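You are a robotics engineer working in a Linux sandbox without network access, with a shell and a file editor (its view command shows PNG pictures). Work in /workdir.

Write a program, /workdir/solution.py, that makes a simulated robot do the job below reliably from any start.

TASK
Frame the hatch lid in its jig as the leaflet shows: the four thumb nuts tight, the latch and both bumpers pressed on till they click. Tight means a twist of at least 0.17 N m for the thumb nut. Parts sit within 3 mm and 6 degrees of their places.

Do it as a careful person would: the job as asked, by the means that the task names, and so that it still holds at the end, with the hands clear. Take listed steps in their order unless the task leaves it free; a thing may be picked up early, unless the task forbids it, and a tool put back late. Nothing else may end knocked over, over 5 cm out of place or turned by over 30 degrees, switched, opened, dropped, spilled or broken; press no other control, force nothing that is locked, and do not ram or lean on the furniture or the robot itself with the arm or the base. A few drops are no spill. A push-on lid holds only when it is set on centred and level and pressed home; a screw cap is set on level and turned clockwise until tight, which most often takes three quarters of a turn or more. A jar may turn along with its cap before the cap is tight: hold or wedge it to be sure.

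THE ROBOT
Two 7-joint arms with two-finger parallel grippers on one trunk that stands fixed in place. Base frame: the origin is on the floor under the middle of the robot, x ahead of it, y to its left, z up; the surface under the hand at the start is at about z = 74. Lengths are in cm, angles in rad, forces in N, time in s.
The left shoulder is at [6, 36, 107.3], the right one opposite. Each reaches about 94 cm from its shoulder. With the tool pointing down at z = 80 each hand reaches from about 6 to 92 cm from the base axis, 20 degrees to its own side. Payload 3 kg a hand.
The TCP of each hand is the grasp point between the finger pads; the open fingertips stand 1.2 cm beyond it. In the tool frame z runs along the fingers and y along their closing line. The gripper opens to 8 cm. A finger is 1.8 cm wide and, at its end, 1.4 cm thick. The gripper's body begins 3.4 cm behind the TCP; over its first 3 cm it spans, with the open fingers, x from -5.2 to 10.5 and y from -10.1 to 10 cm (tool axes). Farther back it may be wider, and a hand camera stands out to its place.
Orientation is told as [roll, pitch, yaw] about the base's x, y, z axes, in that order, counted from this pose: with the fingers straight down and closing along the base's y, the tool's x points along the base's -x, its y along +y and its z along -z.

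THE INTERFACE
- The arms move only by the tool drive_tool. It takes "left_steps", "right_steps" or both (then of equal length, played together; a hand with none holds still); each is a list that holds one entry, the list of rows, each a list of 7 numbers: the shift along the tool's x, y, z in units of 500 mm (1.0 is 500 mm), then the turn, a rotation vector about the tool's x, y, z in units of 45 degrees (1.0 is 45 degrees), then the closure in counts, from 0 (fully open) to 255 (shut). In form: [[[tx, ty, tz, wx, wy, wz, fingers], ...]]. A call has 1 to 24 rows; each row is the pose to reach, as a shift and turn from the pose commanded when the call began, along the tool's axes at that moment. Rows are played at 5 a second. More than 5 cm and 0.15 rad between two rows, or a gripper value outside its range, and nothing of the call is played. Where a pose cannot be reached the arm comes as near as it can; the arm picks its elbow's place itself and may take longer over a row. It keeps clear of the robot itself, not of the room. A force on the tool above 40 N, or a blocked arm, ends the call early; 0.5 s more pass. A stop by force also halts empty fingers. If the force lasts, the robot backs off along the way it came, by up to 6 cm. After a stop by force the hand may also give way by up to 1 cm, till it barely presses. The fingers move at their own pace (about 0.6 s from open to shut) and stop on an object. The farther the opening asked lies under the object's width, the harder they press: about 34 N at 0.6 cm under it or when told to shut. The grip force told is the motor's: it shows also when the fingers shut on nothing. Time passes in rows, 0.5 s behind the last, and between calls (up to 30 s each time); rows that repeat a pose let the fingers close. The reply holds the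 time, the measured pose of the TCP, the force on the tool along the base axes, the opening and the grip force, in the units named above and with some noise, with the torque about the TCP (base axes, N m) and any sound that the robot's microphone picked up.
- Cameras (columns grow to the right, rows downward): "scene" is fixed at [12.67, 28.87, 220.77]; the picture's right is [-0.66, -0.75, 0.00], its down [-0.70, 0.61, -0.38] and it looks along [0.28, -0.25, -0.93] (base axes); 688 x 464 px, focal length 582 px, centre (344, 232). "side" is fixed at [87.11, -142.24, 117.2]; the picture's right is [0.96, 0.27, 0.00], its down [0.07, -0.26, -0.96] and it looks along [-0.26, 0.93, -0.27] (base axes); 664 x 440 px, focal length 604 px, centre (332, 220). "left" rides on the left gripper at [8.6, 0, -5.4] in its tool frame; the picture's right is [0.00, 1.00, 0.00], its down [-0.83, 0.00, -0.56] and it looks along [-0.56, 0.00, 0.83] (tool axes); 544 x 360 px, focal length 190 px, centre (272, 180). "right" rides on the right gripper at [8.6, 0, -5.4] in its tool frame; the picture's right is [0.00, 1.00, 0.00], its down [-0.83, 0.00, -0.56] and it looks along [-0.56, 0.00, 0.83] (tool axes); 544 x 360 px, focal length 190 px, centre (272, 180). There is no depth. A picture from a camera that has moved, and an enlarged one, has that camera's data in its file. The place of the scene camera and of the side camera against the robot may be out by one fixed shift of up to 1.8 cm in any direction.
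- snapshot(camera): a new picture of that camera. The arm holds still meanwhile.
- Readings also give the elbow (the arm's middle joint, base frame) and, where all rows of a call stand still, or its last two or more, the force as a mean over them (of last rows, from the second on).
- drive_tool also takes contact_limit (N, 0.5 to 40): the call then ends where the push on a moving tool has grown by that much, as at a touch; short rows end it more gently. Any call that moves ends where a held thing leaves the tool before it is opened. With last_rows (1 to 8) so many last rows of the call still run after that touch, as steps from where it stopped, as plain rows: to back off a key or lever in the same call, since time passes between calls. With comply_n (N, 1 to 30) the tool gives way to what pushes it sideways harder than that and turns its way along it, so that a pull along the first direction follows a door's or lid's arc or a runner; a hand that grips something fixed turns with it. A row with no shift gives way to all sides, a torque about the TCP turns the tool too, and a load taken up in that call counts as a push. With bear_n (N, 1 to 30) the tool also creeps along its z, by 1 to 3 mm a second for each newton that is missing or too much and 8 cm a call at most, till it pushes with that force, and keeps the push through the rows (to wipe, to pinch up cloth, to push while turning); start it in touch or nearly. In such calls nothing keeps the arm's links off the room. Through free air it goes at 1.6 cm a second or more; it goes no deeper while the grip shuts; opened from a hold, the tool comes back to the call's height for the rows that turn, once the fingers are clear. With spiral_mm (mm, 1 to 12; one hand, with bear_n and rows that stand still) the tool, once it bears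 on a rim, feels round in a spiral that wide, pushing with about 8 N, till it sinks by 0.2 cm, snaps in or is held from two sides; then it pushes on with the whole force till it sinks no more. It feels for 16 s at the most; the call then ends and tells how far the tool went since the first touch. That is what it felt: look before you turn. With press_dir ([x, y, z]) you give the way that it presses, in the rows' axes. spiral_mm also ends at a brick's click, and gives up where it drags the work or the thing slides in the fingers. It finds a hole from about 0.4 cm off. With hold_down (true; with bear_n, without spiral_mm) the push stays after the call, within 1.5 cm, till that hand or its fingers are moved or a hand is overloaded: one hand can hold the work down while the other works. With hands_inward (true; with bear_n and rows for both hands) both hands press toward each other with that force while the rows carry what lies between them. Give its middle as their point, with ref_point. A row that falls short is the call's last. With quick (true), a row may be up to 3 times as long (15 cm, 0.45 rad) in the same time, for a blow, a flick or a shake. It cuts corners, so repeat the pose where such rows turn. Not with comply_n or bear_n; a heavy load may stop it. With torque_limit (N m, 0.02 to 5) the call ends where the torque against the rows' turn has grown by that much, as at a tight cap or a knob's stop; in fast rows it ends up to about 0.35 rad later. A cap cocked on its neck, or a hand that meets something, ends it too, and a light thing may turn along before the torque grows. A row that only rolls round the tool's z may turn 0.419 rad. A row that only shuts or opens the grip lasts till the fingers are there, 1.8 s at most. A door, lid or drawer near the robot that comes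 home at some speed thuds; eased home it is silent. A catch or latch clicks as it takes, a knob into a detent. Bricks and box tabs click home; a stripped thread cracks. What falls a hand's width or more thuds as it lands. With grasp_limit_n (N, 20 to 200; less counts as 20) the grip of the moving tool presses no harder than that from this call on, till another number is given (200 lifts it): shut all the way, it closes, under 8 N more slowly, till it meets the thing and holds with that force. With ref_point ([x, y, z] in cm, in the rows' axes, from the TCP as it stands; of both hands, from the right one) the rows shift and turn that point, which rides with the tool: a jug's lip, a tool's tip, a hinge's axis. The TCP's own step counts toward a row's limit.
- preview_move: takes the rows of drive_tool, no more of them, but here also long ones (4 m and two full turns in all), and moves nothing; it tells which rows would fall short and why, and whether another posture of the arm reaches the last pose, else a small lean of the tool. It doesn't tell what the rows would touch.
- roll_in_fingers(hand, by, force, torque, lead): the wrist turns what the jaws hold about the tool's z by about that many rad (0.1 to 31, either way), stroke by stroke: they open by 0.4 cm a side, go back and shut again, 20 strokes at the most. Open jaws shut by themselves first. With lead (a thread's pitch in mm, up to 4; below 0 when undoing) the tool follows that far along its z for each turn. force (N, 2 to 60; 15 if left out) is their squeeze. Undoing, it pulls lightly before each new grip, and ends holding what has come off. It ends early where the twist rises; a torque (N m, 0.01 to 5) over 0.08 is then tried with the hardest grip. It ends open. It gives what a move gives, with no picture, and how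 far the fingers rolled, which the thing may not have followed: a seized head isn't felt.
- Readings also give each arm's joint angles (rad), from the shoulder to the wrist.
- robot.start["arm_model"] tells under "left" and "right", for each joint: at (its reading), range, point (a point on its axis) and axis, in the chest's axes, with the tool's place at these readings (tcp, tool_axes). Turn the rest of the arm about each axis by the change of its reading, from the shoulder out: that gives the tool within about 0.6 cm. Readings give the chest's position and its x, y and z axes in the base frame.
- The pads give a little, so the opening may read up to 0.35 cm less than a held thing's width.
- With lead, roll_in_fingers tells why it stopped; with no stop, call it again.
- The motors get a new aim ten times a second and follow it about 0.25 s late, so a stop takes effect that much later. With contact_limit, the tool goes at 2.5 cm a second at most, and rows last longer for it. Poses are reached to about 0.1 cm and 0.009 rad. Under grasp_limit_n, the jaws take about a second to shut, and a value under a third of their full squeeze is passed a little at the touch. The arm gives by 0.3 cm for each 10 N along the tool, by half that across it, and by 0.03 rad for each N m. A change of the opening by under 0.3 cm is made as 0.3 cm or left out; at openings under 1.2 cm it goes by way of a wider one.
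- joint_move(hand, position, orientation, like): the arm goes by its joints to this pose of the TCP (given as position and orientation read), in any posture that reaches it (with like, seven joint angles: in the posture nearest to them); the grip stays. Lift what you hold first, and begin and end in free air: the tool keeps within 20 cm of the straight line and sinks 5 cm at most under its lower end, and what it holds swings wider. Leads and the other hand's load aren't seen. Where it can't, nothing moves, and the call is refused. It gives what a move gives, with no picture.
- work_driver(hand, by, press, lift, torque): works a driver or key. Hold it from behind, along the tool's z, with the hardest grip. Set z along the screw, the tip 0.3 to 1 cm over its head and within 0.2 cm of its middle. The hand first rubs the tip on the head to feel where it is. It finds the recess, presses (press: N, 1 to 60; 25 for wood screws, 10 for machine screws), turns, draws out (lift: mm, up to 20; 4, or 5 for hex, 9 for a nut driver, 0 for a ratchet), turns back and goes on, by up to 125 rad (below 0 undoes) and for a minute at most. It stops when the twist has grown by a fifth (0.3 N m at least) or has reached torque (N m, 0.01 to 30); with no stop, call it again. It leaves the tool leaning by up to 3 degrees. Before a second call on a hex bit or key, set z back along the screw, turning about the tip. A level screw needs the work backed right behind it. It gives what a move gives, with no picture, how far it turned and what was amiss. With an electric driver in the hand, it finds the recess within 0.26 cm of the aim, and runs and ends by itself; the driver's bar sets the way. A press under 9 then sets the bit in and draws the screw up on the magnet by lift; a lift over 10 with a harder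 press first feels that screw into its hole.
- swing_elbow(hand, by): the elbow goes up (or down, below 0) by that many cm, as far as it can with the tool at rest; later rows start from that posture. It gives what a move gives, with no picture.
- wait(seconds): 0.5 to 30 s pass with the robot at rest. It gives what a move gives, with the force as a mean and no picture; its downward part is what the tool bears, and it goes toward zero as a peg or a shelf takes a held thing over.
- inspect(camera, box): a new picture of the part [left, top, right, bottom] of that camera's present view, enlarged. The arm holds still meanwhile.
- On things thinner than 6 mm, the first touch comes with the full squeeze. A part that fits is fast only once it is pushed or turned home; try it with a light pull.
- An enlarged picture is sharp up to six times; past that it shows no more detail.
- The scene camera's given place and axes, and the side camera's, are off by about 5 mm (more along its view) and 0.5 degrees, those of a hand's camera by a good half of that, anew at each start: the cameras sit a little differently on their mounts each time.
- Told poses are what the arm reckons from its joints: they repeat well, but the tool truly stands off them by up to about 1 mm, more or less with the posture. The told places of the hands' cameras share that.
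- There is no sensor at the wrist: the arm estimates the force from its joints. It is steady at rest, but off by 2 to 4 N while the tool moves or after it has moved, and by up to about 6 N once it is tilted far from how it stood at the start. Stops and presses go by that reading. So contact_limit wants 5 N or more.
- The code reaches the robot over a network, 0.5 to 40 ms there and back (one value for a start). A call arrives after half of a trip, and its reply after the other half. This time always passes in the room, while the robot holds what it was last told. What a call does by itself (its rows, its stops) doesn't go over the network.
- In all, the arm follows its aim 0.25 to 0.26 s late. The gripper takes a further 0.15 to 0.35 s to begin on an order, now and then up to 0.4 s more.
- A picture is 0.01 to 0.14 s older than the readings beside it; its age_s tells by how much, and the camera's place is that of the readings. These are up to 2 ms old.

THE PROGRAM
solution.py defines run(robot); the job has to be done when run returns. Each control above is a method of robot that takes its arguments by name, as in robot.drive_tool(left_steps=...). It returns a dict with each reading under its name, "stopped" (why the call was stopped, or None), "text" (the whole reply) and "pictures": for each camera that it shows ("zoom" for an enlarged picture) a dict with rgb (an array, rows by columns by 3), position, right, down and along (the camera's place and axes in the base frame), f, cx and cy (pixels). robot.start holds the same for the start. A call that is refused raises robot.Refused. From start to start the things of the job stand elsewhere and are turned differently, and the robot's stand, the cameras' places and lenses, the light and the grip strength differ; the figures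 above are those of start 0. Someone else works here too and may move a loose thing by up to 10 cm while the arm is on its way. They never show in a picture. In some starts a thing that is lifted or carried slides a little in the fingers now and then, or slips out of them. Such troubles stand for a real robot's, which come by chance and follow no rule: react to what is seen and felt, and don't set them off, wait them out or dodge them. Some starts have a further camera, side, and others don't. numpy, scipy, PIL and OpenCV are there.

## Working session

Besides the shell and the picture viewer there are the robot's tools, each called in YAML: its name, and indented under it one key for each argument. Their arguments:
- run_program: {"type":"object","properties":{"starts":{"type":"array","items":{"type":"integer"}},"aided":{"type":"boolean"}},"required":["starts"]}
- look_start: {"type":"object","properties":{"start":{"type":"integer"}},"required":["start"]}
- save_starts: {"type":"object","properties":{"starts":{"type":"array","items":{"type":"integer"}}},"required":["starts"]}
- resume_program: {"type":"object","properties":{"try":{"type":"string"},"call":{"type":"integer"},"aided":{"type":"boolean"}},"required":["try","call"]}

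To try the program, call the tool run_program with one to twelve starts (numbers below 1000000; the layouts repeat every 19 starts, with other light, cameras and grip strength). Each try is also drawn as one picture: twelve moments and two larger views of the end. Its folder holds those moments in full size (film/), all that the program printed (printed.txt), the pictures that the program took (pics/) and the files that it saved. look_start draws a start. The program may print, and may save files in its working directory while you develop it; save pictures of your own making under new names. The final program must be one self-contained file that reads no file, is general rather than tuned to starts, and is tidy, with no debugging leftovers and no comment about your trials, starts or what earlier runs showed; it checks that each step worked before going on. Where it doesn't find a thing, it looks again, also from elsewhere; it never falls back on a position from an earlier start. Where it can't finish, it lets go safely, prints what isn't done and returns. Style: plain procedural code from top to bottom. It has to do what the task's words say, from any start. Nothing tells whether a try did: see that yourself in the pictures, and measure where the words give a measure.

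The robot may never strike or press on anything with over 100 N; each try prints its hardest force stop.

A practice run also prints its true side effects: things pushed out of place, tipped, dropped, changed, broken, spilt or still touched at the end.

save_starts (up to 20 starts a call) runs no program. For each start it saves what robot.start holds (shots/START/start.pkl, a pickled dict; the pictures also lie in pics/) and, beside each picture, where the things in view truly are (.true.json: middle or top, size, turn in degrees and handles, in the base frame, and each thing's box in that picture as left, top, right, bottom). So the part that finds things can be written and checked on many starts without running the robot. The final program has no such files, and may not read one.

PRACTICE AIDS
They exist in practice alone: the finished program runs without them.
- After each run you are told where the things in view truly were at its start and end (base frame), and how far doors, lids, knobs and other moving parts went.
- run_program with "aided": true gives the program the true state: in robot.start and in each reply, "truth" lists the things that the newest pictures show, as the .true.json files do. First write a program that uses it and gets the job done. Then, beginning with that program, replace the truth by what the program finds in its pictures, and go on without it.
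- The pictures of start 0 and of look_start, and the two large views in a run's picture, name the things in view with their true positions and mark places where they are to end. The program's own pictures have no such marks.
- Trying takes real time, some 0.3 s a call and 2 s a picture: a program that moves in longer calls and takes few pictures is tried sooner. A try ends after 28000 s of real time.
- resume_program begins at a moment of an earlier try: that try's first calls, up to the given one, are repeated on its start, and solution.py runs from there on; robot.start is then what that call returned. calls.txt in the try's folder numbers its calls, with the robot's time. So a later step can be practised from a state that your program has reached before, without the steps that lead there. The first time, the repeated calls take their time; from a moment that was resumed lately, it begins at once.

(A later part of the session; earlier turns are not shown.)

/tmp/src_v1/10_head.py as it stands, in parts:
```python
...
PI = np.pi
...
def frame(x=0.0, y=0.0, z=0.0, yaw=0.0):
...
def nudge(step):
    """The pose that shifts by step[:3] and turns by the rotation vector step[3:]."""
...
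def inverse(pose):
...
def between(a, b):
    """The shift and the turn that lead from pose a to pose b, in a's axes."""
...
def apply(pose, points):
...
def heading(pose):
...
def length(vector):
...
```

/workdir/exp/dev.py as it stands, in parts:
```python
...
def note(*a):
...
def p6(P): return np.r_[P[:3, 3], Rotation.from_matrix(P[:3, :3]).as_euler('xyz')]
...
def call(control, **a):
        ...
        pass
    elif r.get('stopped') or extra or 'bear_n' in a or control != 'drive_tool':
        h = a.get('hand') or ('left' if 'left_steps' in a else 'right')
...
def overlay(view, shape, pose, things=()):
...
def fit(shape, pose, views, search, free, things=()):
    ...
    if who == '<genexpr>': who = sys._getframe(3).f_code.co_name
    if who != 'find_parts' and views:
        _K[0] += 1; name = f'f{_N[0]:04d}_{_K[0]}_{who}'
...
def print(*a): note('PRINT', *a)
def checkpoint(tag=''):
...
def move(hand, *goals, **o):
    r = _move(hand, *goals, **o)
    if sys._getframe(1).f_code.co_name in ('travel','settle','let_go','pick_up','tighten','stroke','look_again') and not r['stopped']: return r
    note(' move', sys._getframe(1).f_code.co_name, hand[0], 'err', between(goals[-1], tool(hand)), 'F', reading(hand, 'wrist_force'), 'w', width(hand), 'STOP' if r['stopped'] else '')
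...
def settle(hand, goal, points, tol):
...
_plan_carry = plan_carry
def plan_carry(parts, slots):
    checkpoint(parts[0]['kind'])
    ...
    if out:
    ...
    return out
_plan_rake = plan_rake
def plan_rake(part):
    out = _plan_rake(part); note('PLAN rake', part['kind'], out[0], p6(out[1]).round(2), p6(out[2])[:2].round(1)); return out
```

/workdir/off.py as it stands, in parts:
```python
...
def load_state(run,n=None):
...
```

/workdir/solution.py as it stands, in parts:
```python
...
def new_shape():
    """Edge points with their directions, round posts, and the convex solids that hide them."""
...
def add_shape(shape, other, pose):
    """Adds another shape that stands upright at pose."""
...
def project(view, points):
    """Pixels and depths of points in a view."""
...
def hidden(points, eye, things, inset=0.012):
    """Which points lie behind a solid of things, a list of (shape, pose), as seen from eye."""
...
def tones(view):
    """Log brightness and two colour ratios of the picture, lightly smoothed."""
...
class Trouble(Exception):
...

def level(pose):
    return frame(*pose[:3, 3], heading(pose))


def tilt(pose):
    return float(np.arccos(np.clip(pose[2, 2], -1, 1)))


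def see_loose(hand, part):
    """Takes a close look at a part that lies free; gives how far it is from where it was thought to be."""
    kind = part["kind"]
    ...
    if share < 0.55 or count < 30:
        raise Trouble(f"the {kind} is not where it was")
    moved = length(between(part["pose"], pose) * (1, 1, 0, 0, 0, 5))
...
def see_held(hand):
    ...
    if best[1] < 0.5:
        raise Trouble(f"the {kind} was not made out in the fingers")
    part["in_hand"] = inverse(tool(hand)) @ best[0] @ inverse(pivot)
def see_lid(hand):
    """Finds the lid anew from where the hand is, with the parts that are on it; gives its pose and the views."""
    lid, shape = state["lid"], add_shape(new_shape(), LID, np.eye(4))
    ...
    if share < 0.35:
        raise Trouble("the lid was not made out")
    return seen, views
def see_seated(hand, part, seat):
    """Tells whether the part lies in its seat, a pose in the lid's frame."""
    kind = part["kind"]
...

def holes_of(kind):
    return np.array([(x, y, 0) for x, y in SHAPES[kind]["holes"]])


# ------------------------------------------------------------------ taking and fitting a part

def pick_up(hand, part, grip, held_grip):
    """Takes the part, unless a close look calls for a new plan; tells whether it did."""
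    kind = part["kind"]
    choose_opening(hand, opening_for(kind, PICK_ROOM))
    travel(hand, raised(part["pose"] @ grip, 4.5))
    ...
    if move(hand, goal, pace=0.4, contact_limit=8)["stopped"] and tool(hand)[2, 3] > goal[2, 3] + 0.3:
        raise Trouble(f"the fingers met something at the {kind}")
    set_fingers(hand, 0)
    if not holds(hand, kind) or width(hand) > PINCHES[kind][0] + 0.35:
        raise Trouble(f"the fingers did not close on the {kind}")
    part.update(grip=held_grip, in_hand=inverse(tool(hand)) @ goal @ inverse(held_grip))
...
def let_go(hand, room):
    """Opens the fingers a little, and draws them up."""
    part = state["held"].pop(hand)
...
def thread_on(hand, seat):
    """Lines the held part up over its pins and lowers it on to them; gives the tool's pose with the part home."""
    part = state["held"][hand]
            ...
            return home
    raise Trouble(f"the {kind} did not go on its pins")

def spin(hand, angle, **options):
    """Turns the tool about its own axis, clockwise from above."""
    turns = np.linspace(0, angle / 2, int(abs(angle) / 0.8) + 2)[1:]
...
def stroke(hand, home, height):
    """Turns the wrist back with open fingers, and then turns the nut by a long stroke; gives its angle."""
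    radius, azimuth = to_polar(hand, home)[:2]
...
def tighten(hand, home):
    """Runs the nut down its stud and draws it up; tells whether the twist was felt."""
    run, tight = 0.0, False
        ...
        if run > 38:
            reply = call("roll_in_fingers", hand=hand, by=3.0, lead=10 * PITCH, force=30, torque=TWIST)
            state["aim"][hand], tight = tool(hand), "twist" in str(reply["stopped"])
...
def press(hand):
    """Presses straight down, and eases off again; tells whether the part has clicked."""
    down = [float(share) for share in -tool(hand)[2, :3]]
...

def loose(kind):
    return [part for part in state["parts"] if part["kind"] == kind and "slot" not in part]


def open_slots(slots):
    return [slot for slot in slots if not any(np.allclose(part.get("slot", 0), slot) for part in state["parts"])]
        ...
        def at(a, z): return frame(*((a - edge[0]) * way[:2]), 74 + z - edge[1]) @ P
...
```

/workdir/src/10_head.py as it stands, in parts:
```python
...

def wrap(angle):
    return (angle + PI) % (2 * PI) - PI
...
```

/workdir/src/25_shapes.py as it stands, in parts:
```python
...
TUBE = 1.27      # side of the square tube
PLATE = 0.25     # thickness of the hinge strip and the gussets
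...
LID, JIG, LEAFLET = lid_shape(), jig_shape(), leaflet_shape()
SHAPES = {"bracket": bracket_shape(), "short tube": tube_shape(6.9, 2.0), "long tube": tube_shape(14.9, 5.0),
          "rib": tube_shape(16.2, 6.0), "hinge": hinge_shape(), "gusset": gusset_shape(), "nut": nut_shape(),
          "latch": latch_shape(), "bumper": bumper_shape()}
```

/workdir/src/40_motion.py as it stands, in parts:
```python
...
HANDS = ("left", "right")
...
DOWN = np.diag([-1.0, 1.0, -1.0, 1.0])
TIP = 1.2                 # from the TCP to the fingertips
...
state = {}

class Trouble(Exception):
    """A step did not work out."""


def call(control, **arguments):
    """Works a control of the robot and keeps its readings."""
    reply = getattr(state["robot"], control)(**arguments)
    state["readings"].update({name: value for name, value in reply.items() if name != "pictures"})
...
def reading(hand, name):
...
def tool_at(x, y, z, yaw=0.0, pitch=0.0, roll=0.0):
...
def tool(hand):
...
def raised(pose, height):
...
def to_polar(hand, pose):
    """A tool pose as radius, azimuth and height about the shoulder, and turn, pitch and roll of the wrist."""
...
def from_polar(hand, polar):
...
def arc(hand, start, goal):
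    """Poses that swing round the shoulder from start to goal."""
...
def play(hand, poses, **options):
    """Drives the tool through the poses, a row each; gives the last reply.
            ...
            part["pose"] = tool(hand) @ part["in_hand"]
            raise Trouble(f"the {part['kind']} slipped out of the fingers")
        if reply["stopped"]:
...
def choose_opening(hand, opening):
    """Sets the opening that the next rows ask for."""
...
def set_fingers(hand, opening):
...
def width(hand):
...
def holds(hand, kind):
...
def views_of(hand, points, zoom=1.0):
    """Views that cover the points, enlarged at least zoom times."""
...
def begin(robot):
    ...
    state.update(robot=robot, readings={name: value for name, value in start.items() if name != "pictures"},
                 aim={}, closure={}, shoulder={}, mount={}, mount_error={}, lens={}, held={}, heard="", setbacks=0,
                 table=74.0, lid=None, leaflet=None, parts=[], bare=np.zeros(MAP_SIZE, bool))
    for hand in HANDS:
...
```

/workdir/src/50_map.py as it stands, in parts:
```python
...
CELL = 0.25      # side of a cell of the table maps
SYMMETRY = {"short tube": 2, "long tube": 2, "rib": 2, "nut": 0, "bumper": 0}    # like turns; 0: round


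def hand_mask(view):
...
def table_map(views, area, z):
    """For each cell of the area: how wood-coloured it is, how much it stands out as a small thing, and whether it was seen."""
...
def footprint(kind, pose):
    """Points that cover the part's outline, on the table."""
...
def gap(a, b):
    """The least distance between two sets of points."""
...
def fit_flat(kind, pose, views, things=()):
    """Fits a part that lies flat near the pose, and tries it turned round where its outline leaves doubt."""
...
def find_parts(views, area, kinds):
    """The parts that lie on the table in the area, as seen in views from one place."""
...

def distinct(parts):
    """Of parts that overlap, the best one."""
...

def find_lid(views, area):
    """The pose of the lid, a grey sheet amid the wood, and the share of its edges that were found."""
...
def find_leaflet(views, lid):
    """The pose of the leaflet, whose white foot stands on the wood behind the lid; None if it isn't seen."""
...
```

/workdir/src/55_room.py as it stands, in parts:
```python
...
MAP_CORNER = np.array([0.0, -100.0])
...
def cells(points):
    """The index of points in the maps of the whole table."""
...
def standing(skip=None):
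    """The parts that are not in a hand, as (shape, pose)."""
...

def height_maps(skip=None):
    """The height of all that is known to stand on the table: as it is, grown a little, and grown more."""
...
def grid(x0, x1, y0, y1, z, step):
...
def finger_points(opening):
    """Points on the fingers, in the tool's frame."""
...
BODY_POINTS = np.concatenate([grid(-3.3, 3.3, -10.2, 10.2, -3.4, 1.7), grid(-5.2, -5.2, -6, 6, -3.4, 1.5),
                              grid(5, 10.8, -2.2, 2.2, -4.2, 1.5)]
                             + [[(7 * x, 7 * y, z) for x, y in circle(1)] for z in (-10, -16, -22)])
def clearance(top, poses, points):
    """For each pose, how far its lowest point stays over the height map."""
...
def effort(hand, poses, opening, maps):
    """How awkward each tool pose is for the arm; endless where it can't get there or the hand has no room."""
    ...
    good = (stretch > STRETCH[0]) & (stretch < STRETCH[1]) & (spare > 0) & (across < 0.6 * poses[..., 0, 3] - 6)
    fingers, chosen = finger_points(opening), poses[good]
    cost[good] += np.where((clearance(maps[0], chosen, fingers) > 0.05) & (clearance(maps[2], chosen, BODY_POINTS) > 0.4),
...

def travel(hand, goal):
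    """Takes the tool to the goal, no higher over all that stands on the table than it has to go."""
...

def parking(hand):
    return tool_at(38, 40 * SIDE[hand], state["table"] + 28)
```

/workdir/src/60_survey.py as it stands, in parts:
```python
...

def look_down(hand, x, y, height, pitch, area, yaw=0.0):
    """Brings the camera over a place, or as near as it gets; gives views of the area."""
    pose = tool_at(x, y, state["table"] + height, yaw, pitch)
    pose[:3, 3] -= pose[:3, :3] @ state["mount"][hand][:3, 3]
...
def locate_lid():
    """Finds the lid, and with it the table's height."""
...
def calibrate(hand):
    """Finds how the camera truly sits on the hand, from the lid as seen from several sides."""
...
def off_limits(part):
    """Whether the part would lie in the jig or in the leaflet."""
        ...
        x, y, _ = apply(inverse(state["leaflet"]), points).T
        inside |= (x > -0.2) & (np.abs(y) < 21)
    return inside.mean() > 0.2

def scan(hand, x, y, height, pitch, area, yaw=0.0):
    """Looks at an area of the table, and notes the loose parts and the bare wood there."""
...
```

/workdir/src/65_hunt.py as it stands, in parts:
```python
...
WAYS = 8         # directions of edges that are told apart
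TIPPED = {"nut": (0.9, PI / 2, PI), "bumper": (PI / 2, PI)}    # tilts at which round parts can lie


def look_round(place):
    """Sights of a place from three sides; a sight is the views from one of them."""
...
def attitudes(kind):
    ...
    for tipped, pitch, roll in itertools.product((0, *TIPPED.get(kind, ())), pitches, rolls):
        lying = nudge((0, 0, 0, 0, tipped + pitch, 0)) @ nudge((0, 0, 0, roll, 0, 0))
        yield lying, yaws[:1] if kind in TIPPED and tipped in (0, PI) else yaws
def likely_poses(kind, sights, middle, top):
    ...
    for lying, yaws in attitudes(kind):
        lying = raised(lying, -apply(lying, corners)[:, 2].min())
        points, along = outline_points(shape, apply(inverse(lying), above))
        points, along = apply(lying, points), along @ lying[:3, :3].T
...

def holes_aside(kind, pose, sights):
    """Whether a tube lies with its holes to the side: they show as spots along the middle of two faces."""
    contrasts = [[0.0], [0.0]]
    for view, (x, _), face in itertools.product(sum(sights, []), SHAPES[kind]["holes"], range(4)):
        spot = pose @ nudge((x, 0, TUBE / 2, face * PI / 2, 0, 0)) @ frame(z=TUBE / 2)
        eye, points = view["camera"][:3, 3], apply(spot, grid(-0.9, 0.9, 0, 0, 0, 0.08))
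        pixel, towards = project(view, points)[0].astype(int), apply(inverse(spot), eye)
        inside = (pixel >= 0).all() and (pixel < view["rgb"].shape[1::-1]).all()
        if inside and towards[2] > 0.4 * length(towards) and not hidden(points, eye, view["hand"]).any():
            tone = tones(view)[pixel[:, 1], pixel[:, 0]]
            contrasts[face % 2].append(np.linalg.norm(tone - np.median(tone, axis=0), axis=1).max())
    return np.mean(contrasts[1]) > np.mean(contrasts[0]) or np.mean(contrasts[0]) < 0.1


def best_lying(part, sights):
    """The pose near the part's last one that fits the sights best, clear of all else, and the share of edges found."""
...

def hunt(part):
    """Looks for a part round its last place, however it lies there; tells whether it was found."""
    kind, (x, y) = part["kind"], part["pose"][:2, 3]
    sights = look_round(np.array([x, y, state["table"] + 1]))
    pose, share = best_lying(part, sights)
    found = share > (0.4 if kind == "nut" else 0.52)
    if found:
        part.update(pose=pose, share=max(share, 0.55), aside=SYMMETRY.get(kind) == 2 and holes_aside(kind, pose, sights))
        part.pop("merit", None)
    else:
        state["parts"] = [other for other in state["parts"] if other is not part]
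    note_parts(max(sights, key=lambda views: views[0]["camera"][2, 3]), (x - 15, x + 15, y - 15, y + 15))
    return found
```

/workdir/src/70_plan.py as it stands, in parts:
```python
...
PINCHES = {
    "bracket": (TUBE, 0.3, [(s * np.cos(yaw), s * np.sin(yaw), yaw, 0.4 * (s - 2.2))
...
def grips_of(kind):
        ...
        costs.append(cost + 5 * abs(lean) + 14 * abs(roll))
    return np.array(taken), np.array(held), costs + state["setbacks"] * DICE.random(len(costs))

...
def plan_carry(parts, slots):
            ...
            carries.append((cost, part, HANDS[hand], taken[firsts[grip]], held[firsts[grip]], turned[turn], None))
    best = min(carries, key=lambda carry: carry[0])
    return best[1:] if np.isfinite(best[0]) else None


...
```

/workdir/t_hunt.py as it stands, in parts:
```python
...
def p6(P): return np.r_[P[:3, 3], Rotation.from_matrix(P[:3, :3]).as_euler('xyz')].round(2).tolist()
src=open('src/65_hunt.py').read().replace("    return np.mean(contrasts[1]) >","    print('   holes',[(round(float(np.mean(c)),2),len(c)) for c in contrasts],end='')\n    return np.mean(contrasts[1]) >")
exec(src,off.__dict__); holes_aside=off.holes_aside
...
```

```bash
cd /workdir; cp -r src src_v17; python3 - <<'E'
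from sub import *
# ---- motion / room
sub('src/40_motion.py','''class Trouble(Exception):
    """A step did not work out."""
''','''class Trouble(Exception):
    """A step did not work out."""


class Slip(Trouble):
    """The held part has left the fingers."""
''')
sub('src/40_motion.py','''raise Trouble(f"the {part['kind']} slipped out of the fingers")''','''raise Slip(f"the {part['kind']} slipped out of the fingers")''')
sub('src/40_motion.py','''held={}, heard="", setbacks=0,
                 table=74.0, lid=None,''','''held={}, heard="", setbacks=0,
                 working=None, lost_at=None, table=74.0, wall=np.inf, lid=None,''')
sub('src/50_map.py','''# like turns; 0: round
''','''# like turns; 0: round
TIPPED = {"nut": (0.9, PI / 2, PI), "bumper": (PI / 2, PI)}    # tilts at which the round parts can come to lie
''')
sub('src/65_hunt.py','''TIPPED = {"nut": (0.9, PI / 2, PI), "bumper": (PI / 2, PI)}    # tilts at which round parts can lie
''','')
sub('src/55_room.py','''    fingers, chosen =''','''    good &= (poses[..., 1, :3] @ BODY_POINTS.T).max(-1) + poses[..., 1, 3] < state["wall"] - 1.5
    fingers, chosen =''')
cut('src/55_room.py','def travel(','def parking(','''def raise_elbow(hand):
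    """Swings the elbow back up if it has wandered to the side."""
    out, elbow = (reading(hand, name) - state["shoulder"][hand] for name in ("position", "elbow"))
    if abs(out[0] * elbow[1] - out[1] * elbow[0]) > 6 * length(out[:2]):
        call("swing_elbow", hand=hand, by=30)


def travel(hand, goal):
    """Takes the tool to the goal, no higher over all that stands on the table than it has to go."""
    other = HANDS[1 - HANDS.index(hand)]
    if length(tool(other)[:3, 3] - parking(other)[:3, 3]) > 3 and not np.allclose(goal, parking(hand)):
        travel(other, parking(other))
    raise_elbow(hand)
    start, top, part = tool(hand), height_maps()[2], state["held"].get(hand)
    points = np.r_[finger_points(width(hand)), finger_points(8 - state["closure"][hand] * 8 / 255), BODY_POINTS]
    if part:
        points = np.r_[points, apply(part["in_hand"], SHAPES[part["kind"]]["points"])]
    if not part or part["kind"] not in TIPPED:
        top = np.maximum(top, state["table"] + 2.6)    # a loose part may have been moved into the way
    way = [start, *arc(hand, start, goal), goal]
    heights = np.array([pose[2, 3] for pose in way])
    least = heights + 0.6 - clearance(top, np.array(way), points)
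    least = ndimage.grey_dilation(least, structure=-1.5 * np.abs(np.arange(-12, 13)).clip(1) + 1.5, mode="nearest")
    way = [raised(pose, lift) for pose, lift in zip(way, np.maximum(least - heights, 0))]
    reply = move(hand, *way, goal, pace=2.5 if part else 4.2)
    if reply["stopped"] or length(tool(hand)[:3, 3] - goal[:3, 3]) > 1.5:
        raise Trouble(f"the {hand} arm was held up on its way")
    raise_elbow(hand)


''')
# ---- survey
cut('src/50_map.py','def distinct(','def find_lid(','''def apart(part, others):
    points = footprint(part["kind"], part["pose"])
    return all(gap(points, footprint(other["kind"], other["pose"])) > 0.4 for other in others)


def distinct(parts):
    """Of parts that overlap, the best one."""
    kept = []
    for part in sorted(parts, key=lambda part: -part["merit"]):
        if apart(part, kept):
            kept.append(part)
    return kept


''')
sub('src/60_survey.py','(x > -0.2) & (np.abs(y) < 21)','(x > -1.2) & (np.abs(y) < 22)')
cut('src/60_survey.py','def scan(',None,'''def note_parts(views, area):
    """Notes the loose parts that lie in the area; those that were handled are known better already."""
    handled = [part for part in state["parts"] if "merit" not in part]
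    found = [part for part in find_parts(views, area, SHAPES) if not off_limits(part) and apart(part, handled)]
    state["parts"] = handled + distinct([part for part in state["parts"] if "merit" in part] + found)


def note_wood(views, area):
    """Notes where the table is bare in the area."""
    warmth, stands_out, seen = table_map(views, area, state["table"])
    wood = seen & (stands_out < 0.5) & (warmth > np.percentile(warmth[seen], 80) - 0.2)
    places = np.moveaxis(np.indices(wood.shape), 0, -1) * CELL + (area[0], area[2])
    state["bare"][cells(places[wood])] = True


def survey(hand):
    """Looks over the hand's side of the table for the parts; the left one also finds the leaflet and the wall."""
    x, y = state["lid"][:2, 3]
    far, near = (x + 1, 0.05, (x - 6, x + 36)), (x - 12, 0.3, (x - 28, x + 8))
    stations = [(0, far), (0, near), (35, near), (35, far)] if hand == "left" else [(-35, far), (-35, near)]
    for aside, (ahead, pitch, span) in stations:
        area = (*span, y + aside - 30, y + aside + 30)
        views = look_down(hand, ahead, y + aside, 39, pitch, area)
        if state["leaflet"] is None and span is far[2]:
            state["leaflet"] = find_leaflet(views, state["lid"])
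        note_wood(views, area)
        note_parts(views, area)
    if hand == "left":
        wood = state["bare"].sum(0)
        state["wall"] = MAP_CORNER[1] + CELL * np.flatnonzero(wood > 0.3 * wood.max())[-1]
''')
sub('src/60_survey.py','def look_down(hand, x, y, height, pitch, area, yaw=0.0):','def look_down(hand, x, y, height, pitch, area):')
sub('src/60_survey.py','state["table"] + height, yaw, pitch)','state["table"] + height, 0, pitch)')
# ---- hunt
cut('src/65_hunt.py','def holes_aside(','def best_lying(','''def holes_aside(kind, pose, sights):
    """Whether a tube lies with its holes to the side, so that no spots show along its top."""
    contrasts = [0.0]
    for view, (x, _) in itertools.product(sum(sights, []), SHAPES[kind]["holes"]):
        points = apply(pose, grid(x - 0.9, x + 0.9, 0, 0, TUBE, 0.08))
        pixel = project(view, points)[0].astype(int)
        inside = (pixel >= 0).all() and (pixel < view["rgb"].shape[1::-1]).all()
        if inside and not hidden(points, view["camera"][:3, 3], view["hand"]).any():
            tone = tones(view)[pixel[:, 1], pixel[:, 0]]
            contrasts.append(np.linalg.norm(tone - np.median(tone, axis=0), axis=1).max())
    return np.mean(contrasts) < 0.4


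''')
cut('src/65_hunt.py','def hunt(',None,'''def hunt(part):
    """Looks for a part round its last place, however it lies there; forgets it if it isn't found."""
    kind, (x, y) = part["kind"], part["pose"][:2, 3]
    sights = look_round(np.array([x, y, state["table"] + 1]))
    pose, share = best_lying(part, sights)
    state["parts"] = [other for other in state["parts"] if other is not part]
    found = share > (0.42 if kind == "nut" else 0.54)
    if found:
        part.update(share=max(share, 0.55), aside=SYMMETRY.get(kind) == 2 and holes_aside(kind, pose, sights), pose=pose)
        part.pop("merit", None)
        for floor in (state["table"], state["lid"][2, 3]):
            if np.abs(apply(pose, holes_of(kind))[:, 2] - floor).max() < 0.35 and tilt(pose) < 0.15:
                part["pose"] = frame(*pose[:2, 3], floor, heading(pose))
        state["parts"].append(part)
    note_parts(max(sights, key=lambda views: views[0]["camera"][2, 3]), (x - 15, x + 15, y - 15, y + 15))
    return found


def search(kind):
    """Goes over the whole table for a part that is missing, beginning where one was last lost."""
    lid = state["lid"][:3, 3]
    places = lid + grid(-17, 17, -58, 46, 0, 18) + DICE.uniform(-3, 3, 3) * (1, 1, 0)
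    first = lid if state["lost_at"] is None else state["lost_at"]
    for x, y, _ in places[np.argsort(np.linalg.norm(places - first, axis=1))]:
        try:
            hunt(dict(kind=kind, pose=frame(x, y, state["table"])))
        except Trouble as trouble:
            print(trouble)
        if loose(kind):
            return
    raise Trouble(f"no {kind} was found")
''')
# ---- plan
sub('src/70_plan.py','costs + state["setbacks"] * DICE','costs + min(state["setbacks"], 2) * DICE')
cut('src/70_plan.py','def plan_rake(',None,'''def plan_righting(part):
    """A grip across a tipped nut or bumper that leans toward its top: the hand, the part's pose and the grip, or None."""
    kind, maps, tipped = part["kind"], height_maps(part), tilt(part["pose"])
    opening, waist = opening_for(kind, PICK_ROOM), {"nut": 1.38, "bumper": 0.8}[kind]
    pinch, grips = apply(part["pose"], (0, 0, waist)), []
    yaws = [np.arctan2(part["pose"][1, 2], part["pose"][0, 2])] if tipped < 2.8 else np.arange(16) * PI / 8
    for hand, yaw, lean, flip in itertools.product(HANDS, yaws, (0, 0.2, 0.35, 0.5, 0.65), (0, PI)):
        lying = frame(*pinch, yaw) @ nudge((0, 0, 0, 0, tipped, 0)) @ frame(z=-waist)
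        pose = tool_at(*pinch, yaw, lean) @ frame(z=0.4 - TIP, yaw=flip)
        pose = raised(pose, np.clip(0.12 - clearance(maps[0], pose, finger_points(opening)), 0, 0.65))
        cost = effort(hand, pose[None], opening, maps)[0] + 4 * abs(tipped / 2 - lean)
        grips.append((cost, hand, lying, inverse(lying) @ pose))
    return cheapest(grips)


def plan_roll(part):
    """A stroke over a tube's top edge that rolls it on to its next face: the hand and the tool's poses, or None."""
    maps, without, strokes = height_maps(), height_maps(part), []
    for side, hand, lean, flip in itertools.product((-PI / 2, PI / 2), HANDS, (0, 0.15), (0, PI)):
        pivot = part["pose"] @ frame(yaw=side) @ frame(TUBE / 2)
        edges = [frame(z=-0.15) @ apply_turn for turn in np.linspace(0, 1.1, 7)
                 for apply_turn in [frame(*apply(nudge((0, 0, 0, 0, turn, 0)), (-0.3, 0, TUBE)))]]
        stroke = pivot @ np.array(edges) @ tool_at(0, 0, 0, 0, lean) @ frame(-0.9, 0, -TIP, flip)
        room = without[1][cells(footprint(part["kind"], frame(*1.5 * pivot[:2, 0]) @ part["pose"]))].max()
        cost = effort(hand, stroke, 0, without).max() + 3 * lean + DICE.random()
        strokes.append((cost if room < part["pose"][2, 3] + 0.05 else np.inf, hand, stroke))
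    return cheapest(strokes)


def plan_rake(part):
    """A stroke that drags a part from where it can't be gripped: the hand and the tool's poses, or None."""
    kind, maps, without = part["kind"], height_maps(), height_maps(part)
    corners, outline = apply(part["pose"], np.concatenate(SHAPES[kind]["corners"])), footprint(kind, part["pose"])
    floor, top, middle = max(corners[:, 2].min(), state["table"]), corners[:, 2].max(), outline.mean(0)
    taken, _, costs = grips_of(kind)
    strokes = []
    for yaw, far in itertools.product(heading(part["pose"]) + np.arange(16) * PI / 8, (2, 4, 8)):
        way = frame(yaw=yaw)[:2, 0]
        along, aside = ((outline - middle) @ frame(yaw=yaw)[:2, :2]).T
        swept = cells(outline[:, None] + np.linspace(1, far, 8)[:, None] * way)
        if without[1][swept].max() > max(floor, without[0][cells(outline)].max()) + 0.05:
            continue
        after = frame(*far * way) @ part["pose"] @ taken
        gain = min(20, *((effort(hand, after, opening_for(kind, PICK_ROOM), without) + costs).min() for hand in HANDS))
        for hand, turn, lean in itertools.product(HANDS, np.arange(4) * PI / 2, (0.2, -0.2, 0.45, -0.45, 0.7, -0.7)):
            first = tool_at(*middle, floor + 0.15 + 0.9 * abs(np.sin(lean)), yaw + turn, lean) @ frame(z=-TIP)
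            tips = apply(first, finger_points(0))
            back = ((tips[tips[:, 2] < top + 0.7, :2] - middle) @ way).max() - along[np.abs(aside) < 1.6].min() + 0.6
            stroke = np.array([frame(*step * way) @ first for step in np.linspace(0, far + 0.7, 5) - back])
            cost = effort(hand, stroke[:1], 0, maps)[0] + effort(hand, stroke, 0, without).max() + abs(np.sin(turn))
            strokes.append((cost + gain + 0.1 * length(middle + far * way - state["lid"][:2, 3]), hand, stroke))
    return cheapest(strokes)
''')
sub('src/70_plan.py','''        edges = [frame(z=-0.15) @ apply_turn for turn in np.linspace(0, 1.1, 7)
                 for apply_turn in [frame(*apply(nudge((0, 0, 0, 0, turn, 0)), (-0.3, 0, TUBE)))]]
        stroke = pivot @ np.array(edges) @ tool_at(0, 0, 0, 0, lean) @ frame(-0.9, 0, -TIP, flip)
''','''        stroke = pivot @ swing @ tool_at(0, 0, 0, 0, lean) @ frame(-0.9, 0, -TIP, flip)
''')
sub('src/70_plan.py','''    maps, without, strokes = height_maps(), height_maps(part), []
''','''    without, strokes = height_maps(part), []
    swing = np.array([frame(*apply(nudge((0, 0, -0.15, 0, turn, 0)), (-0.3, 0, TUBE))) for turn in np.linspace(0, 1.1, 7)])
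''')
sub('src/70_plan.py','''    best = min(carries, key=lambda carry: carry[0])
    return best[1:] if np.isfinite(best[0]) else None
''','''    return cheapest(carries)
''')
sub('src/70_plan.py','''def plan_carry(''','''def cheapest(choices):
    """Of choices that begin with their cost, the rest of the cheapest; None if all costs are endless."""
    best = min(choices, key=lambda choice: choice[0], default=(np.inf,))
    return best[1:] if np.isfinite(best[0]) else None


def plan_carry(''')
E
cat > src/80_handle.py <<'E'


# ------------------------------------------------------------------ close looks

def box_round(shape, pose, margin):
    """Points all over the top and the bottom of a box round the shape."""
    corners = np.concatenate(shape["corners"])
    (x0, y0, z0), (x1, y1, z1) = corners.min(0) - margin, corners.max(0) + margin
    return apply(pose, np.r_[grid(x0, x1, y0, y1, z0, 1), grid(x0, x1, y0, y1, z1, 1)])


def see_loose(hand, part):
    """Takes a close look at a part that lies free; gives how far it is from where it was thought to be."""
    kind = part["kind"]
    views = views_of(hand, box_round(SHAPES[kind], part["pose"], 1.0), 2.0)
    pose, share, count = fit_flat(kind, part["pose"], views)
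    if share < 0.55 or count < 30:
        raise Trouble(f"the {kind} is not where it was")
    moved = length(between(part["pose"], pose) * (1, 1, 0, 0, 0, 5))
    part.update(pose=raised(pose, part["pose"][2, 3] - pose[2, 3]), share=share)
    return moved


def see_held(hand):
    """Finds how the part sits in the fingers; tells whether it was made out."""
    part = state["held"][hand]
    kind, pivot = part["kind"], level(part["grip"] @ DOWN)
    shape, pose = add_shape(new_shape(), SHAPES[kind], inverse(pivot)), tool(hand) @ part["in_hand"] @ pivot
    views = views_of(hand, box_round(shape, pose, 0.6), 2.5)
    if kind in TIPPED:
        best = fit(shape, pose, views, (0.25, 0, 0, 0, 0, 0), (0.3, 0.05, 0.02, 0.005, 0.005, 0))
    else:
        best = fit(shape, pose, views, (0.25, 0, 0.25, 0, 0.05, 0), (0.3, 0.05, 0.1, 0.01, 0.03, 0.01))
    for search in ((0.9, 0, 0.6, 0, 0.2, 0), (0.25, 0.15, 0.25, 0, 0.05, 0.02)):
        if best[1] < 0.78:
            slid = fit(shape, pose, views, search, (0.3, 0.05, 0.1, 0.01, 0.03, 0.01))
            best = slid if slid[1] > best[1] + 0.08 else best
    if best[1] > 0.5:
        part["in_hand"] = inverse(tool(hand)) @ best[0] @ inverse(pivot)
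    return best[1] > 0.5


def see_lid(hand):
    """Finds the lid anew from where the hand is, with the parts that are on it; gives its pose and the views."""
    lid, shape = state["lid"], add_shape(new_shape(), LID, np.eye(4))
    for part in state["parts"]:
        if "slot" in part:
            add_shape(shape, SHAPES[part["kind"]], part["slot"])
    held = [(SHAPES[part["kind"]], tool(hand) @ part["in_hand"]) for part in state["held"].values()]
    views = views_of(hand, apply(lid, LID["points"]), 2.0)
    seen, share, count = fit(shape, lid, views, (0.3, 0.3, 0.2, 0, 0, 0), (0.2, 0.2, 0.1, 0.004, 0.004, 0.01), held)
    if share < 0.35:
        raise Trouble("the lid was not made out")
    return seen, views


def lies_at(kind, pose, seat, high=0.3):
    """Whether the part's holes are round the pins of the seat, at most so high over it."""
    off = apply(inverse(seat) @ pose, holes_of(kind)) - holes_of(kind)
    return (np.abs(off) < (0.35, 0.35, high)).all() and tilt(pose) < 0.1 + 0.1 * (kind in TIPPED)


def see_seated(hand, part, seat):
    """Tells whether the part lies in its seat, a pose in the lid's frame."""
    kind = part["kind"]
    lid, views = see_lid(hand)
    views += views_of(hand, box_round(SHAPES[kind], lid @ seat, 0.5), 1.0)
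    slack = 0 if kind in TIPPED else 0.15
    part["pose"], share, _ = fit(SHAPES[kind], lid @ seat, views, (slack, slack, 0.3, 0, 0, 0),
                                 (0.06, 0.06, 0.3, 0.03, 0.03, 0.01), standing(part))
    return share > 0.55 and lies_at(kind, part["pose"], lid @ seat, 0.25)


# ------------------------------------------------------------------ taking and laying down

def is_tipped(part):
    return part["kind"] in TIPPED and tilt(part["pose"]) > 0.15


def pick_up(hand, part, grip, held_grip):
    """Takes the part, unless a close look calls for a new plan; tells whether it did."""
    kind, upright = part["kind"], not is_tipped(part)
    choose_opening(hand, opening_for(kind, PICK_ROOM))
    travel(hand, raised(part["pose"] @ grip, 4.5))
    if upright and see_loose(hand, part) > 0.7:
        return False
    goal = part["pose"] @ grip
    move(hand, raised(goal, 2.6), pace=2.0)
    settle(hand, raised(goal, 2.6), np.zeros((1, 3)), 0.1)
    if move(hand, goal, pace=0.4, contact_limit=8)["stopped"] and tool(hand)[2, 3] > goal[2, 3] + 0.3:
        raise Trouble(f"the fingers met something at the {kind}")
    set_fingers(hand, 0)
    if not holds(hand, kind) or width(hand) > PINCHES[kind][0] + 0.35:
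        raise Trouble(f"the fingers did not close on the {kind}")
    part.update(grip=held_grip, in_hand=nudge(between(tool(hand), goal) * (1, 0, 1, 0, 1, 0)) @ inverse(held_grip))
    part.pop("merit", None)
    state["held"][hand] = part
    move(hand, raised(goal, 0.8), pace=0.5)
    if upright and not see_held(hand):
        raise Trouble(f"the {kind} was not made out in the fingers")
    return True


def let_go(hand, room):
    """Opens the fingers a little, and draws them up."""
    part = state["held"].pop(hand)
    part["pose"] = tool(hand) @ part["in_hand"]
    set_fingers(hand, opening_for(part["kind"], room))
    move(hand, raised(state["aim"][hand], 4.5), pace=1.5)


def set_down(hand, goal):
    part = state["held"][hand]
    travel(hand, raised(goal @ inverse(part["in_hand"]), 3.2))
    move(hand, raised(goal @ inverse(part["in_hand"]), 0.03), pace=0.35, contact_limit=7)
    let_go(hand, PICK_ROOM)
    part["pose"] = frame(*part["pose"][:2, 3], goal[2, 3], heading(part["pose"]))


def put_aside(hand):
    """Lays the held part on the nearest free place that the hand gets to, as upright as it can."""
    part, maps = state["held"][hand], height_maps()
    kind, now, choices = part["kind"], tool(hand), []
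    move(hand, raised(now, 1.5), pace=1.0)
    rests = [pose for rest in itertools.islice(resting_places(kind, maps, now[:2, 3]), 60) for pose in alike(kind, rest)]
    for tipped in np.arange(0, PI, 0.15)[:len(rests) and (21 if kind in TIPPED else 1)]:
        goals = np.array(rests) @ on_ground(kind, nudge((0, 0, 0, 0, tipped, 0)))
        costs = effort(hand, goals @ inverse(part["in_hand"]), opening_for(kind, PICK_ROOM), maps)
        costs += 10 * tipped + 0.1 * np.linalg.norm(goals[:, :2, 3] - now[:2, 3], axis=1)
        choices.append((costs.min(), goals[costs.argmin()]))
    if cheapest(choices):
        set_down(hand, *cheapest(choices))
    else:
        move(hand, raised(now, state["table"] + TIP - now[2, 3]), pace=0.4, contact_limit=7)
        let_go(hand, PICK_ROOM)


def push(hand, part, stroke):
    """Moves a part with the closed fingertips, which go through the poses of the stroke."""
    stroke = inverse(part["pose"]) @ stroke
    choose_opening(hand, 0)
    travel(hand, raised(part["pose"] @ stroke[0], 4))
    if not is_tipped(part) and see_loose(hand, part) > 0.7:
        return
    first, *rest = part["pose"] @ stroke
    move(hand, raised(first, 2), pace=1.0)
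    settle(hand, raised(first, 2), np.zeros((1, 3)), 0.07)
    if move(hand, first, pace=0.3, contact_limit=9)["stopped"] and tool(hand)[2, 3] > first[2, 3] + 0.35:
        raise Trouble(f"the fingers met something at the {part['kind']}")
    move(hand, *rest, pace=0.3, contact_limit=12)
    part["pose"] = frame(*(tool(hand) - first)[:2, 3]) @ part["pose"]
    move(hand, state["aim"][hand] @ frame(z=-4.5), pace=1.5)


# ------------------------------------------------------------------ fitting and fastening

# How far over its seat a part comes to rest on its pins before it is screwed or pressed home.
FIRST_REST = {"nut": 0.57, "latch": 0.25, "bumper": 0.2}
PITCH = 0.1     # of the studs' thread
TWIST = 0.25    # N m to which a nut is drawn up


def thread_on(hand, seat):
    """Lines the held part up over its pins and lowers it on to them; gives the tool's pose with the part home."""
    part = state["held"][hand]
    kind, holes, rest = part["kind"], holes_of(part["kind"]), FIRST_REST.get(part["kind"], 0)
    tips = [LID["pins"][np.linalg.norm(LID["pins"][:, :2] - at[:2], axis=1).argmin(), 2] for at in apply(seat, holes)]
    over = max(*tips, TUBE) - seat[2, 3]
    for attempt in range(3):
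        hover = raised(state["lid"] @ seat @ inverse(part["in_hand"]), over + 0.7)
        if attempt:
            move(hand, raised(tool(hand), hover[2, 3] - tool(hand)[2, 3]), hover, pace=1.0)
        else:
            travel(hand, hover)
        if not see_held(hand):
            raise Trouble(f"the {kind} was not made out in the fingers")
        goal = level(see_lid(hand)[0] @ seat)
        home = goal @ inverse(part["in_hand"])
        if length(between(hover, home)[3:]) > 0.05:
            move(hand, raised(home, over + 0.7), pace=1.0, contact_limit=10)
        settle(hand, raised(home, over + 0.22), apply(part["in_hand"], holes), 0.04)
        move(hand, raised(home, max(rest - 0.15, 0)), pace=0.2, contact_limit=9)
        if tool(hand)[2, 3] > home[2, 3] + rest + 0.25:
            play(hand, [state["aim"][hand]] * 3, bear_n=10, spiral_mm=2)
        if tool(hand)[2, 3] < home[2, 3] + rest + 0.25:
            if kind in TIPPED or see_held(hand) and lies_at(kind, tool(hand) @ part["in_hand"], goal, rest + 0.35):
                return home
    raise Trouble(f"the {kind} did not go on its pins")


def spin(hand, angle, **options):
    """Turns the tool about its own axis, clockwise from above."""
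    turns = np.linspace(0, angle / 2, int(abs(angle) / 0.8) + 2)[1:]
    for _ in range(2):
        if play(hand, [state["aim"][hand] @ frame(yaw=turn) for turn in turns], **options)["stopped"]:
            return


def wind(hand, home, height):
    """Turns the wrist back with open fingers, and then turns the nut by a long stroke; gives its angle."""
    radius, azimuth = to_polar(hand, home)[:2]
    if hand in state["held"]:
        part = state["held"].pop(hand)
        part["pose"] = tool(hand) @ part["in_hand"]
    else:
        set_fingers(hand, opening_for("nut", PICK_ROOM))
        spin(hand, to_polar(hand, tool(hand))[3] - 2.4)
    turn = to_polar(hand, tool(hand))[3]
    move(hand, from_polar(hand, (radius, azimuth, home[2, 3] + height - 0.12, turn, 0, 0)), pace=1.0)
    set_fingers(hand, 0)
    if not holds(hand, "nut"):
        raise Trouble("the nut has come off its stud")
    spin(hand, turn + 2.4, torque_limit=0.6)
    return turn - to_polar(hand, tool(hand))[3]


def tighten(hand, home):
    """Runs the nut down its stud and draws it up; tells whether the twist was felt."""
    run, tight = 0.0, False
    for _ in range(14):
        run += wind(hand, home, max(FIRST_REST["nut"] - PITCH * run / (2 * PI), 0))
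        if run > 38:
            reply = call("roll_in_fingers", hand=hand, by=3.0, lead=10 * PITCH, force=30, torque=TWIST)
            state["aim"][hand], tight = tool(hand), "twist" in str(reply["stopped"])
            if tight:
                break
    set_fingers(hand, opening_for("nut", PICK_ROOM))
    move(hand, raised(state["aim"][hand], 4.5), pace=1.5)
    return tight


def press(hand):
    """Presses straight down, and eases off again; tells whether the part has clicked."""
    down = [float(share) for share in -tool(hand)[2, :3]]
    for force in (14, 27, 30):
        play(hand, [state["aim"][hand]] * 5, bear_n=force, press_dir=down)
        if force > 20 and "snap" in state["heard"]:
            break
    else:
        move(hand, raised(tool(hand), -0.15), pace=0.1)
    play(hand, [state["aim"][hand]] * 5, bear_n=3, press_dir=down)
    return "snap" in state["heard"]


def set_in(hand, seat):
    """Fits the held part into its seat, makes it fast, and lets go."""
    part = state["held"][hand]
    kind, part["fast"], state["heard"] = part["kind"], False, ""
    home = thread_on(hand, seat)
    if kind == "nut":
        part["fast"] = tighten(hand, home)
        return
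    if kind in FIRST_REST and not press(hand):
        raise Trouble(f"the {kind} did not click")
    part["fast"] = True
    let_go(hand, DROP_ROOM)


def retighten(part, seat):
    """Draws up a nut that was left on its stud; gives the hand that did it."""
    held, maps = grips_of("nut")[1], height_maps(part)
    costs = np.array([fitting_effort(hand, "nut", state["lid"] @ seat @ held, maps) for hand in HANDS])
    hand, grip = np.unravel_index(costs.argmin(), costs.shape)
    hand = state["working"] = HANDS[hand]
    choose_opening(hand, opening_for("nut", PICK_ROOM))
    travel(hand, raised(state["lid"] @ seat @ held[grip], 3))
    part["fast"] = tighten(hand, level(see_lid(hand)[0] @ seat) @ held[grip])
    return hand
E
cat > src/90_job.py <<'E'


# ------------------------------------------------------------------ the job

# The leaflet's steps: a kind and its slots, as poses in the lid's frame.
CORNERS = [(-8.9, -12.9, 0), (8.9, -12.9, PI / 2), (8.9, 12.9, PI), (-8.9, 12.9, -PI / 2)]
STEPS = [("bracket", [frame(x, y, 0, yaw) for x, y, yaw in CORNERS]),
         ("short tube", [frame(0, y) for y in (-12.9, 12.9)]),
         ("long tube", [frame(x, 0, 0, PI / 2) for x in (-8.9, 8.9)]),
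         ("rib", [frame(0, y) for y in (-4.5, 4.5)]),
         ("hinge", [frame(8.9, 0, TUBE)]),
         ("gusset", [frame(x, y, TUBE, yaw) for x, y, yaw in CORNERS if x < 0]),
         ("nut", [frame(x, y, TUBE + PLATE) for x, y, _ in CORNERS]),
         ("latch", [frame(-5.8, 0)]),
         ("bumper", [frame(-8.9, y, TUBE) for y in (-5, 5)])]


def open_slots(slots):
    return [slot for slot in slots if not any(part.get("slot") is slot for part in state["parts"])]


def slot_under(part, slots, high):
    """The slot on whose pins the part sits, at most so high over its seat; None if there is none."""
    for slot in slots:
        if any(lies_at(part["kind"], part["pose"], state["lid"] @ seat, high) for seat in alike(part["kind"], slot)):
            return slot
    return None


def tick_off(part, slot):
    part.update(pose=state["lid"] @ slot, slot=slot)
    state.update(setbacks=0, lost_at=None)
    print(f"fitted: {part['kind']}")


def check_fitted(hand, part, seat, slot):
    if not see_seated(hand, part, seat):
        raise Trouble(f"the {part['kind']} was not seen in its seat")
    if not part["fast"]:
        raise Trouble(f"the {part['kind']} is not tight")
    tick_off(part, slot)


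def find_again(part, slots):
    """Looks for a part whose place is in doubt; it may turn out to be fitted."""
    if hunt(part):
        part["astray"], slot = False, slot_under(part, slots, 0.3)
        if slot is not None and part.get("fast", False) | (part["kind"] not in FIRST_REST):
            tick_off(part, slot)
    else:
        state["lost_at"] = part["pose"][:3, 3]


def begin_on(hand, part):
    """From here on the part's place is in doubt, until the work on it has gone well."""
    state["working"], part["astray"] = hand, True
    state["setbacks"] += 0.3


def advance(kind, slots):
    """Does the next thing that brings a part of the kind toward one of the slots."""
    if not loose(kind):
        state["setbacks"] += 2
        return search(kind)
    unsettled = [part for part in loose(kind) if part.get("astray") or part.get("aside")
                 or tilt(part["pose"]) > 0.05 or part["pose"][2, 3] > state["table"] + 0.3]
    parts = unsettled[:1] or loose(kind)
    part = max(parts, key=lambda part: part["share"])
    if part.get("astray"):
        return find_again(part, slots)
    if kind == "nut" and (slot := slot_under(part, slots, 0.9)) is not None:
        begin_on(None, part)
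        return check_fitted(retighten(part, slot), part, slot, slot)
    if is_tipped(part):
        if plan := plan_righting(part):
            hand, part["pose"], grip = plan
            begin_on(hand, part)
            pick_up(hand, part, grip, grip)
            return put_aside(hand)
    elif part.get("aside") and tilt(part["pose"]) < 0.05 and (plan := plan_roll(part)):
        begin_on(plan[0], part)
        return push(plan[0], part, plan[1])
    elif plan := plan_carry(parts, slots):
        part, hand, grip, held_grip, goal, slot = plan
        begin_on(hand, part)
        if not pick_up(hand, part, grip, held_grip):
            part["astray"] = False
        elif part.get("aside"):
            put_aside(hand)
        elif slot is None:
            set_down(hand, goal)
            part["astray"] = False
        else:
            set_in(hand, inverse(state["lid"]) @ goal)
            check_fitted(hand, part, inverse(state["lid"]) @ goal, slot)
        return
    plan = plan_rake(part)
    begin_on(plan and plan[0], part)
    if not plan:
        raise Trouble(f"no way was found to get at the {kind}")
    push(plan[0], part, plan[1])


def free_hand():
    """After trouble: the working hand lays down what it holds, opens a little and rises."""
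    hand = state["working"]
    if hand in state["held"]:
        put_aside(hand)
    elif hand:
        set_fingers(hand, width(hand) + 0.8)
        move(hand, raised(state["aim"][hand], 4), pace=1.5)
    state["working"] = None


def do_step(kind, slots):
    """Fills the slots with parts of the kind, and tries again after trouble."""
    while open_slots(slots):
        if state["setbacks"] > 9:
            raise Trouble(f"the {kind} took too many tries")
        try:
            free_hand()
            advance(kind, open_slots(slots))
            state["working"] = None
        except (Trouble, state["robot"].Refused) as trouble:
            print(trouble)
            state["setbacks"] += 0.2 if isinstance(trouble, Slip) else 1


def finish():
    """Lets go, takes the hands clear, and tells what isn't done."""
    for _ in range(3):
        try:
            free_hand()
            for hand in HANDS:
                travel(hand, parking(hand))
            break
        except (Trouble, state["robot"].Refused) as trouble:
            print(trouble)
    left = [f"{len(open_slots(slots))} x {kind}" for kind, slots in STEPS if open_slots(slots)]
    print("not fitted: " + ", ".join(left) if left else "the lid is framed")


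def run(robot):
    begin(robot)
    try:
        locate_lid()
        for hand in HANDS:
            calibrate(hand)
            survey(hand)
        for kind, slots in STEPS:
            do_step(kind, slots)
    except (Trouble, robot.Refused) as trouble:
        print(f"stopped: {trouble}")
    finish()
E
python3 - <<'E'
from sub import *
sub('src/10_head.py','''def wrap(''','''def level(pose):
    return frame(*pose[:3, 3], heading(pose))


def tilt(pose):
    return float(np.arccos(np.clip(pose[2, 2], -1, 1)))


def wrap(''')
open('src/25_shapes.py','a').write('''

def holes_of(kind):
    return np.array([(x, y, 0) for x, y in SHAPES[kind]["holes"]])


def on_ground(kind, turn):
    """The pose at which a part that is turned so just touches the plane z = 0."""
    return frame(z=-apply(turn, np.concatenate(SHAPES[kind]["corners"]))[:, 2].min()) @ turn
''')
sub('src/65_hunt.py','''        lying = raised(lying, -apply(lying, corners)[:, 2].min())
''','')
sub('src/65_hunt.py','lying = nudge((0, 0, 0, 0, tipped + pitch, 0)) @ nudge((0, 0, 0, roll, 0, 0))','lying = on_ground(kind, nudge((0, 0, 0, 0, tipped + pitch, 0)) @ nudge((0, 0, 0, roll, 0, 0)))')
sub('src/55_room.py','''def height_maps(''','''def loose(kind):
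    return [part for part in state["parts"] if part["kind"] == kind and "slot" not in part]


def height_maps(''')
sub('src/80_handle.py','np.arange(0, PI, 0.15)[:len(rests) and (21 if kind in TIPPED else 1)]','np.arange(0, PI if kind in TIPPED else 0.1, 0.15) if rests else ()')
# dev hooks
cut('exp/dev.py','_plan_rake = plan_rake',None,'''def _logged(name):
    f = globals()[name]
    def g(part):
        out = f(part); note('PLAN', name, part['kind'], p6(part['pose']).round(2), out and out[0], out and (p6(out[1][0]).round(2), p6(out[1][-1])[:3].round(1)) if name != 'plan_righting' else out and p6(out[1] @ out[2]).round(2)); return out
    globals()[name] = g
for _n in ('plan_rake', 'plan_roll', 'plan_righting'): _logged(_n)
_best_lying = best_lying
def best_lying(part, sights):
    checkpoint('lost'); pickle.dump((part, [[{k: v for k, v in w.items() if k != 'tones'} for w in s] for s in sights]), open(f'lost{_N[0]:04d}.pkl', 'wb'))
    pose, share = _best_lying(part, sights)
    note('PRINT hunt', part['kind'], p6(part['pose'])[:3].round(1), '->', pose is not None and p6(pose).round(2), round(share, 2))
    if pose is not None:
        ims = [overlay(min(vs, key=lambda v: length(project(v, pose[:3, 3])[0] - (272, 180))), SHAPES[part['kind']], pose) for vs in sights]
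        cv2.imwrite(f'h{_N[0]:04d}.jpg', np.hstack(ims)[..., ::-1])
    return pose, share
_survey = survey
def survey(hand):
    _survey(hand)
    if hand == 'right': note('PRINT surveyed', 'wall', state['wall'] - state['lid'][1, 3], {k: [round(p['share'], 2) for p in loose(k)] for k, s in STEPS if len(loose(k)) != len(s)})
_finish = finish
def finish():
    checkpoint('end'); _finish()
    builtins.print(sum(len(open_slots(s)) for k, s in STEPS), 'left')
''')
sub('exp/dev.py',"if who != 'find_parts' and views:","if who not in ('find_parts', 'fit_lying') and views:")
sub('exp/dev.py',"'tighten','stroke','look_again')","'tighten','wind','free_hand')")
sub('exp/dev.py',"elif r.get('stopped') or extra or 'bear_n' in a or control != 'drive_tool':","elif r.get('stopped') or extra or 'bear_n' in a or control not in ('drive_tool', 'swing_elbow'):")
E
grep -n "not k.startswith" exp/dev.py | cut -c1-200; ./build.sh exp/dev.py; cat > t_a.py <<'E'
from off import *
load_state('017_start24'); state['wall']=62
state['parts']=[p for p in state['parts'] if not (p['kind']=='rib' and p['share']<.55 and 'slot' not in p)]
part=loose('rib')[0]; t=time.time(); h,s=plan_rake(part); print(h,s[0][:3,3].round(1),s[-1][:3,3].round(1),s[0][:3,2].round(2),time.time()-t)
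for r in ('017_start19','017_start27','017_start28','017_start40','017_start42','015_start20','015_start21','015_start22','015_start23'):
    load_state(r); wood=state['bare'].sum(0); print(r, MAP_CORNER[1] + CELL * np.flatnonzero(wood > 0.3 * wood.max())[-1]-state['lid'][1,3])
E
python3 t_a.py; python3 -m pyflakes solution.py 2>/dev/null | head
```

```text
13:    extra = {k: v for k, v in r.items() if not k.startswith(('left', 'right', 'chest', 'stop', 'truth', 'hardest')) and k not in ('stopped', 'text', 't', 'pictures')}
right [ 79.9 -17.7  75.6] [ 80.7 -15.1  75.6] [ 0.19 -0.06 -0.98] 0.7143301963806152
017_start19 62.75404012436615
017_start27 62.761396225934625
017_start28 62.737756834174704
017_start40 62.77346550096209
017_start42 62.7575267470805
015_start20 62.68084553318781
015_start21 62.78389264875967
015_start22 62.73955612038526
015_start23 62.74864408622171
```

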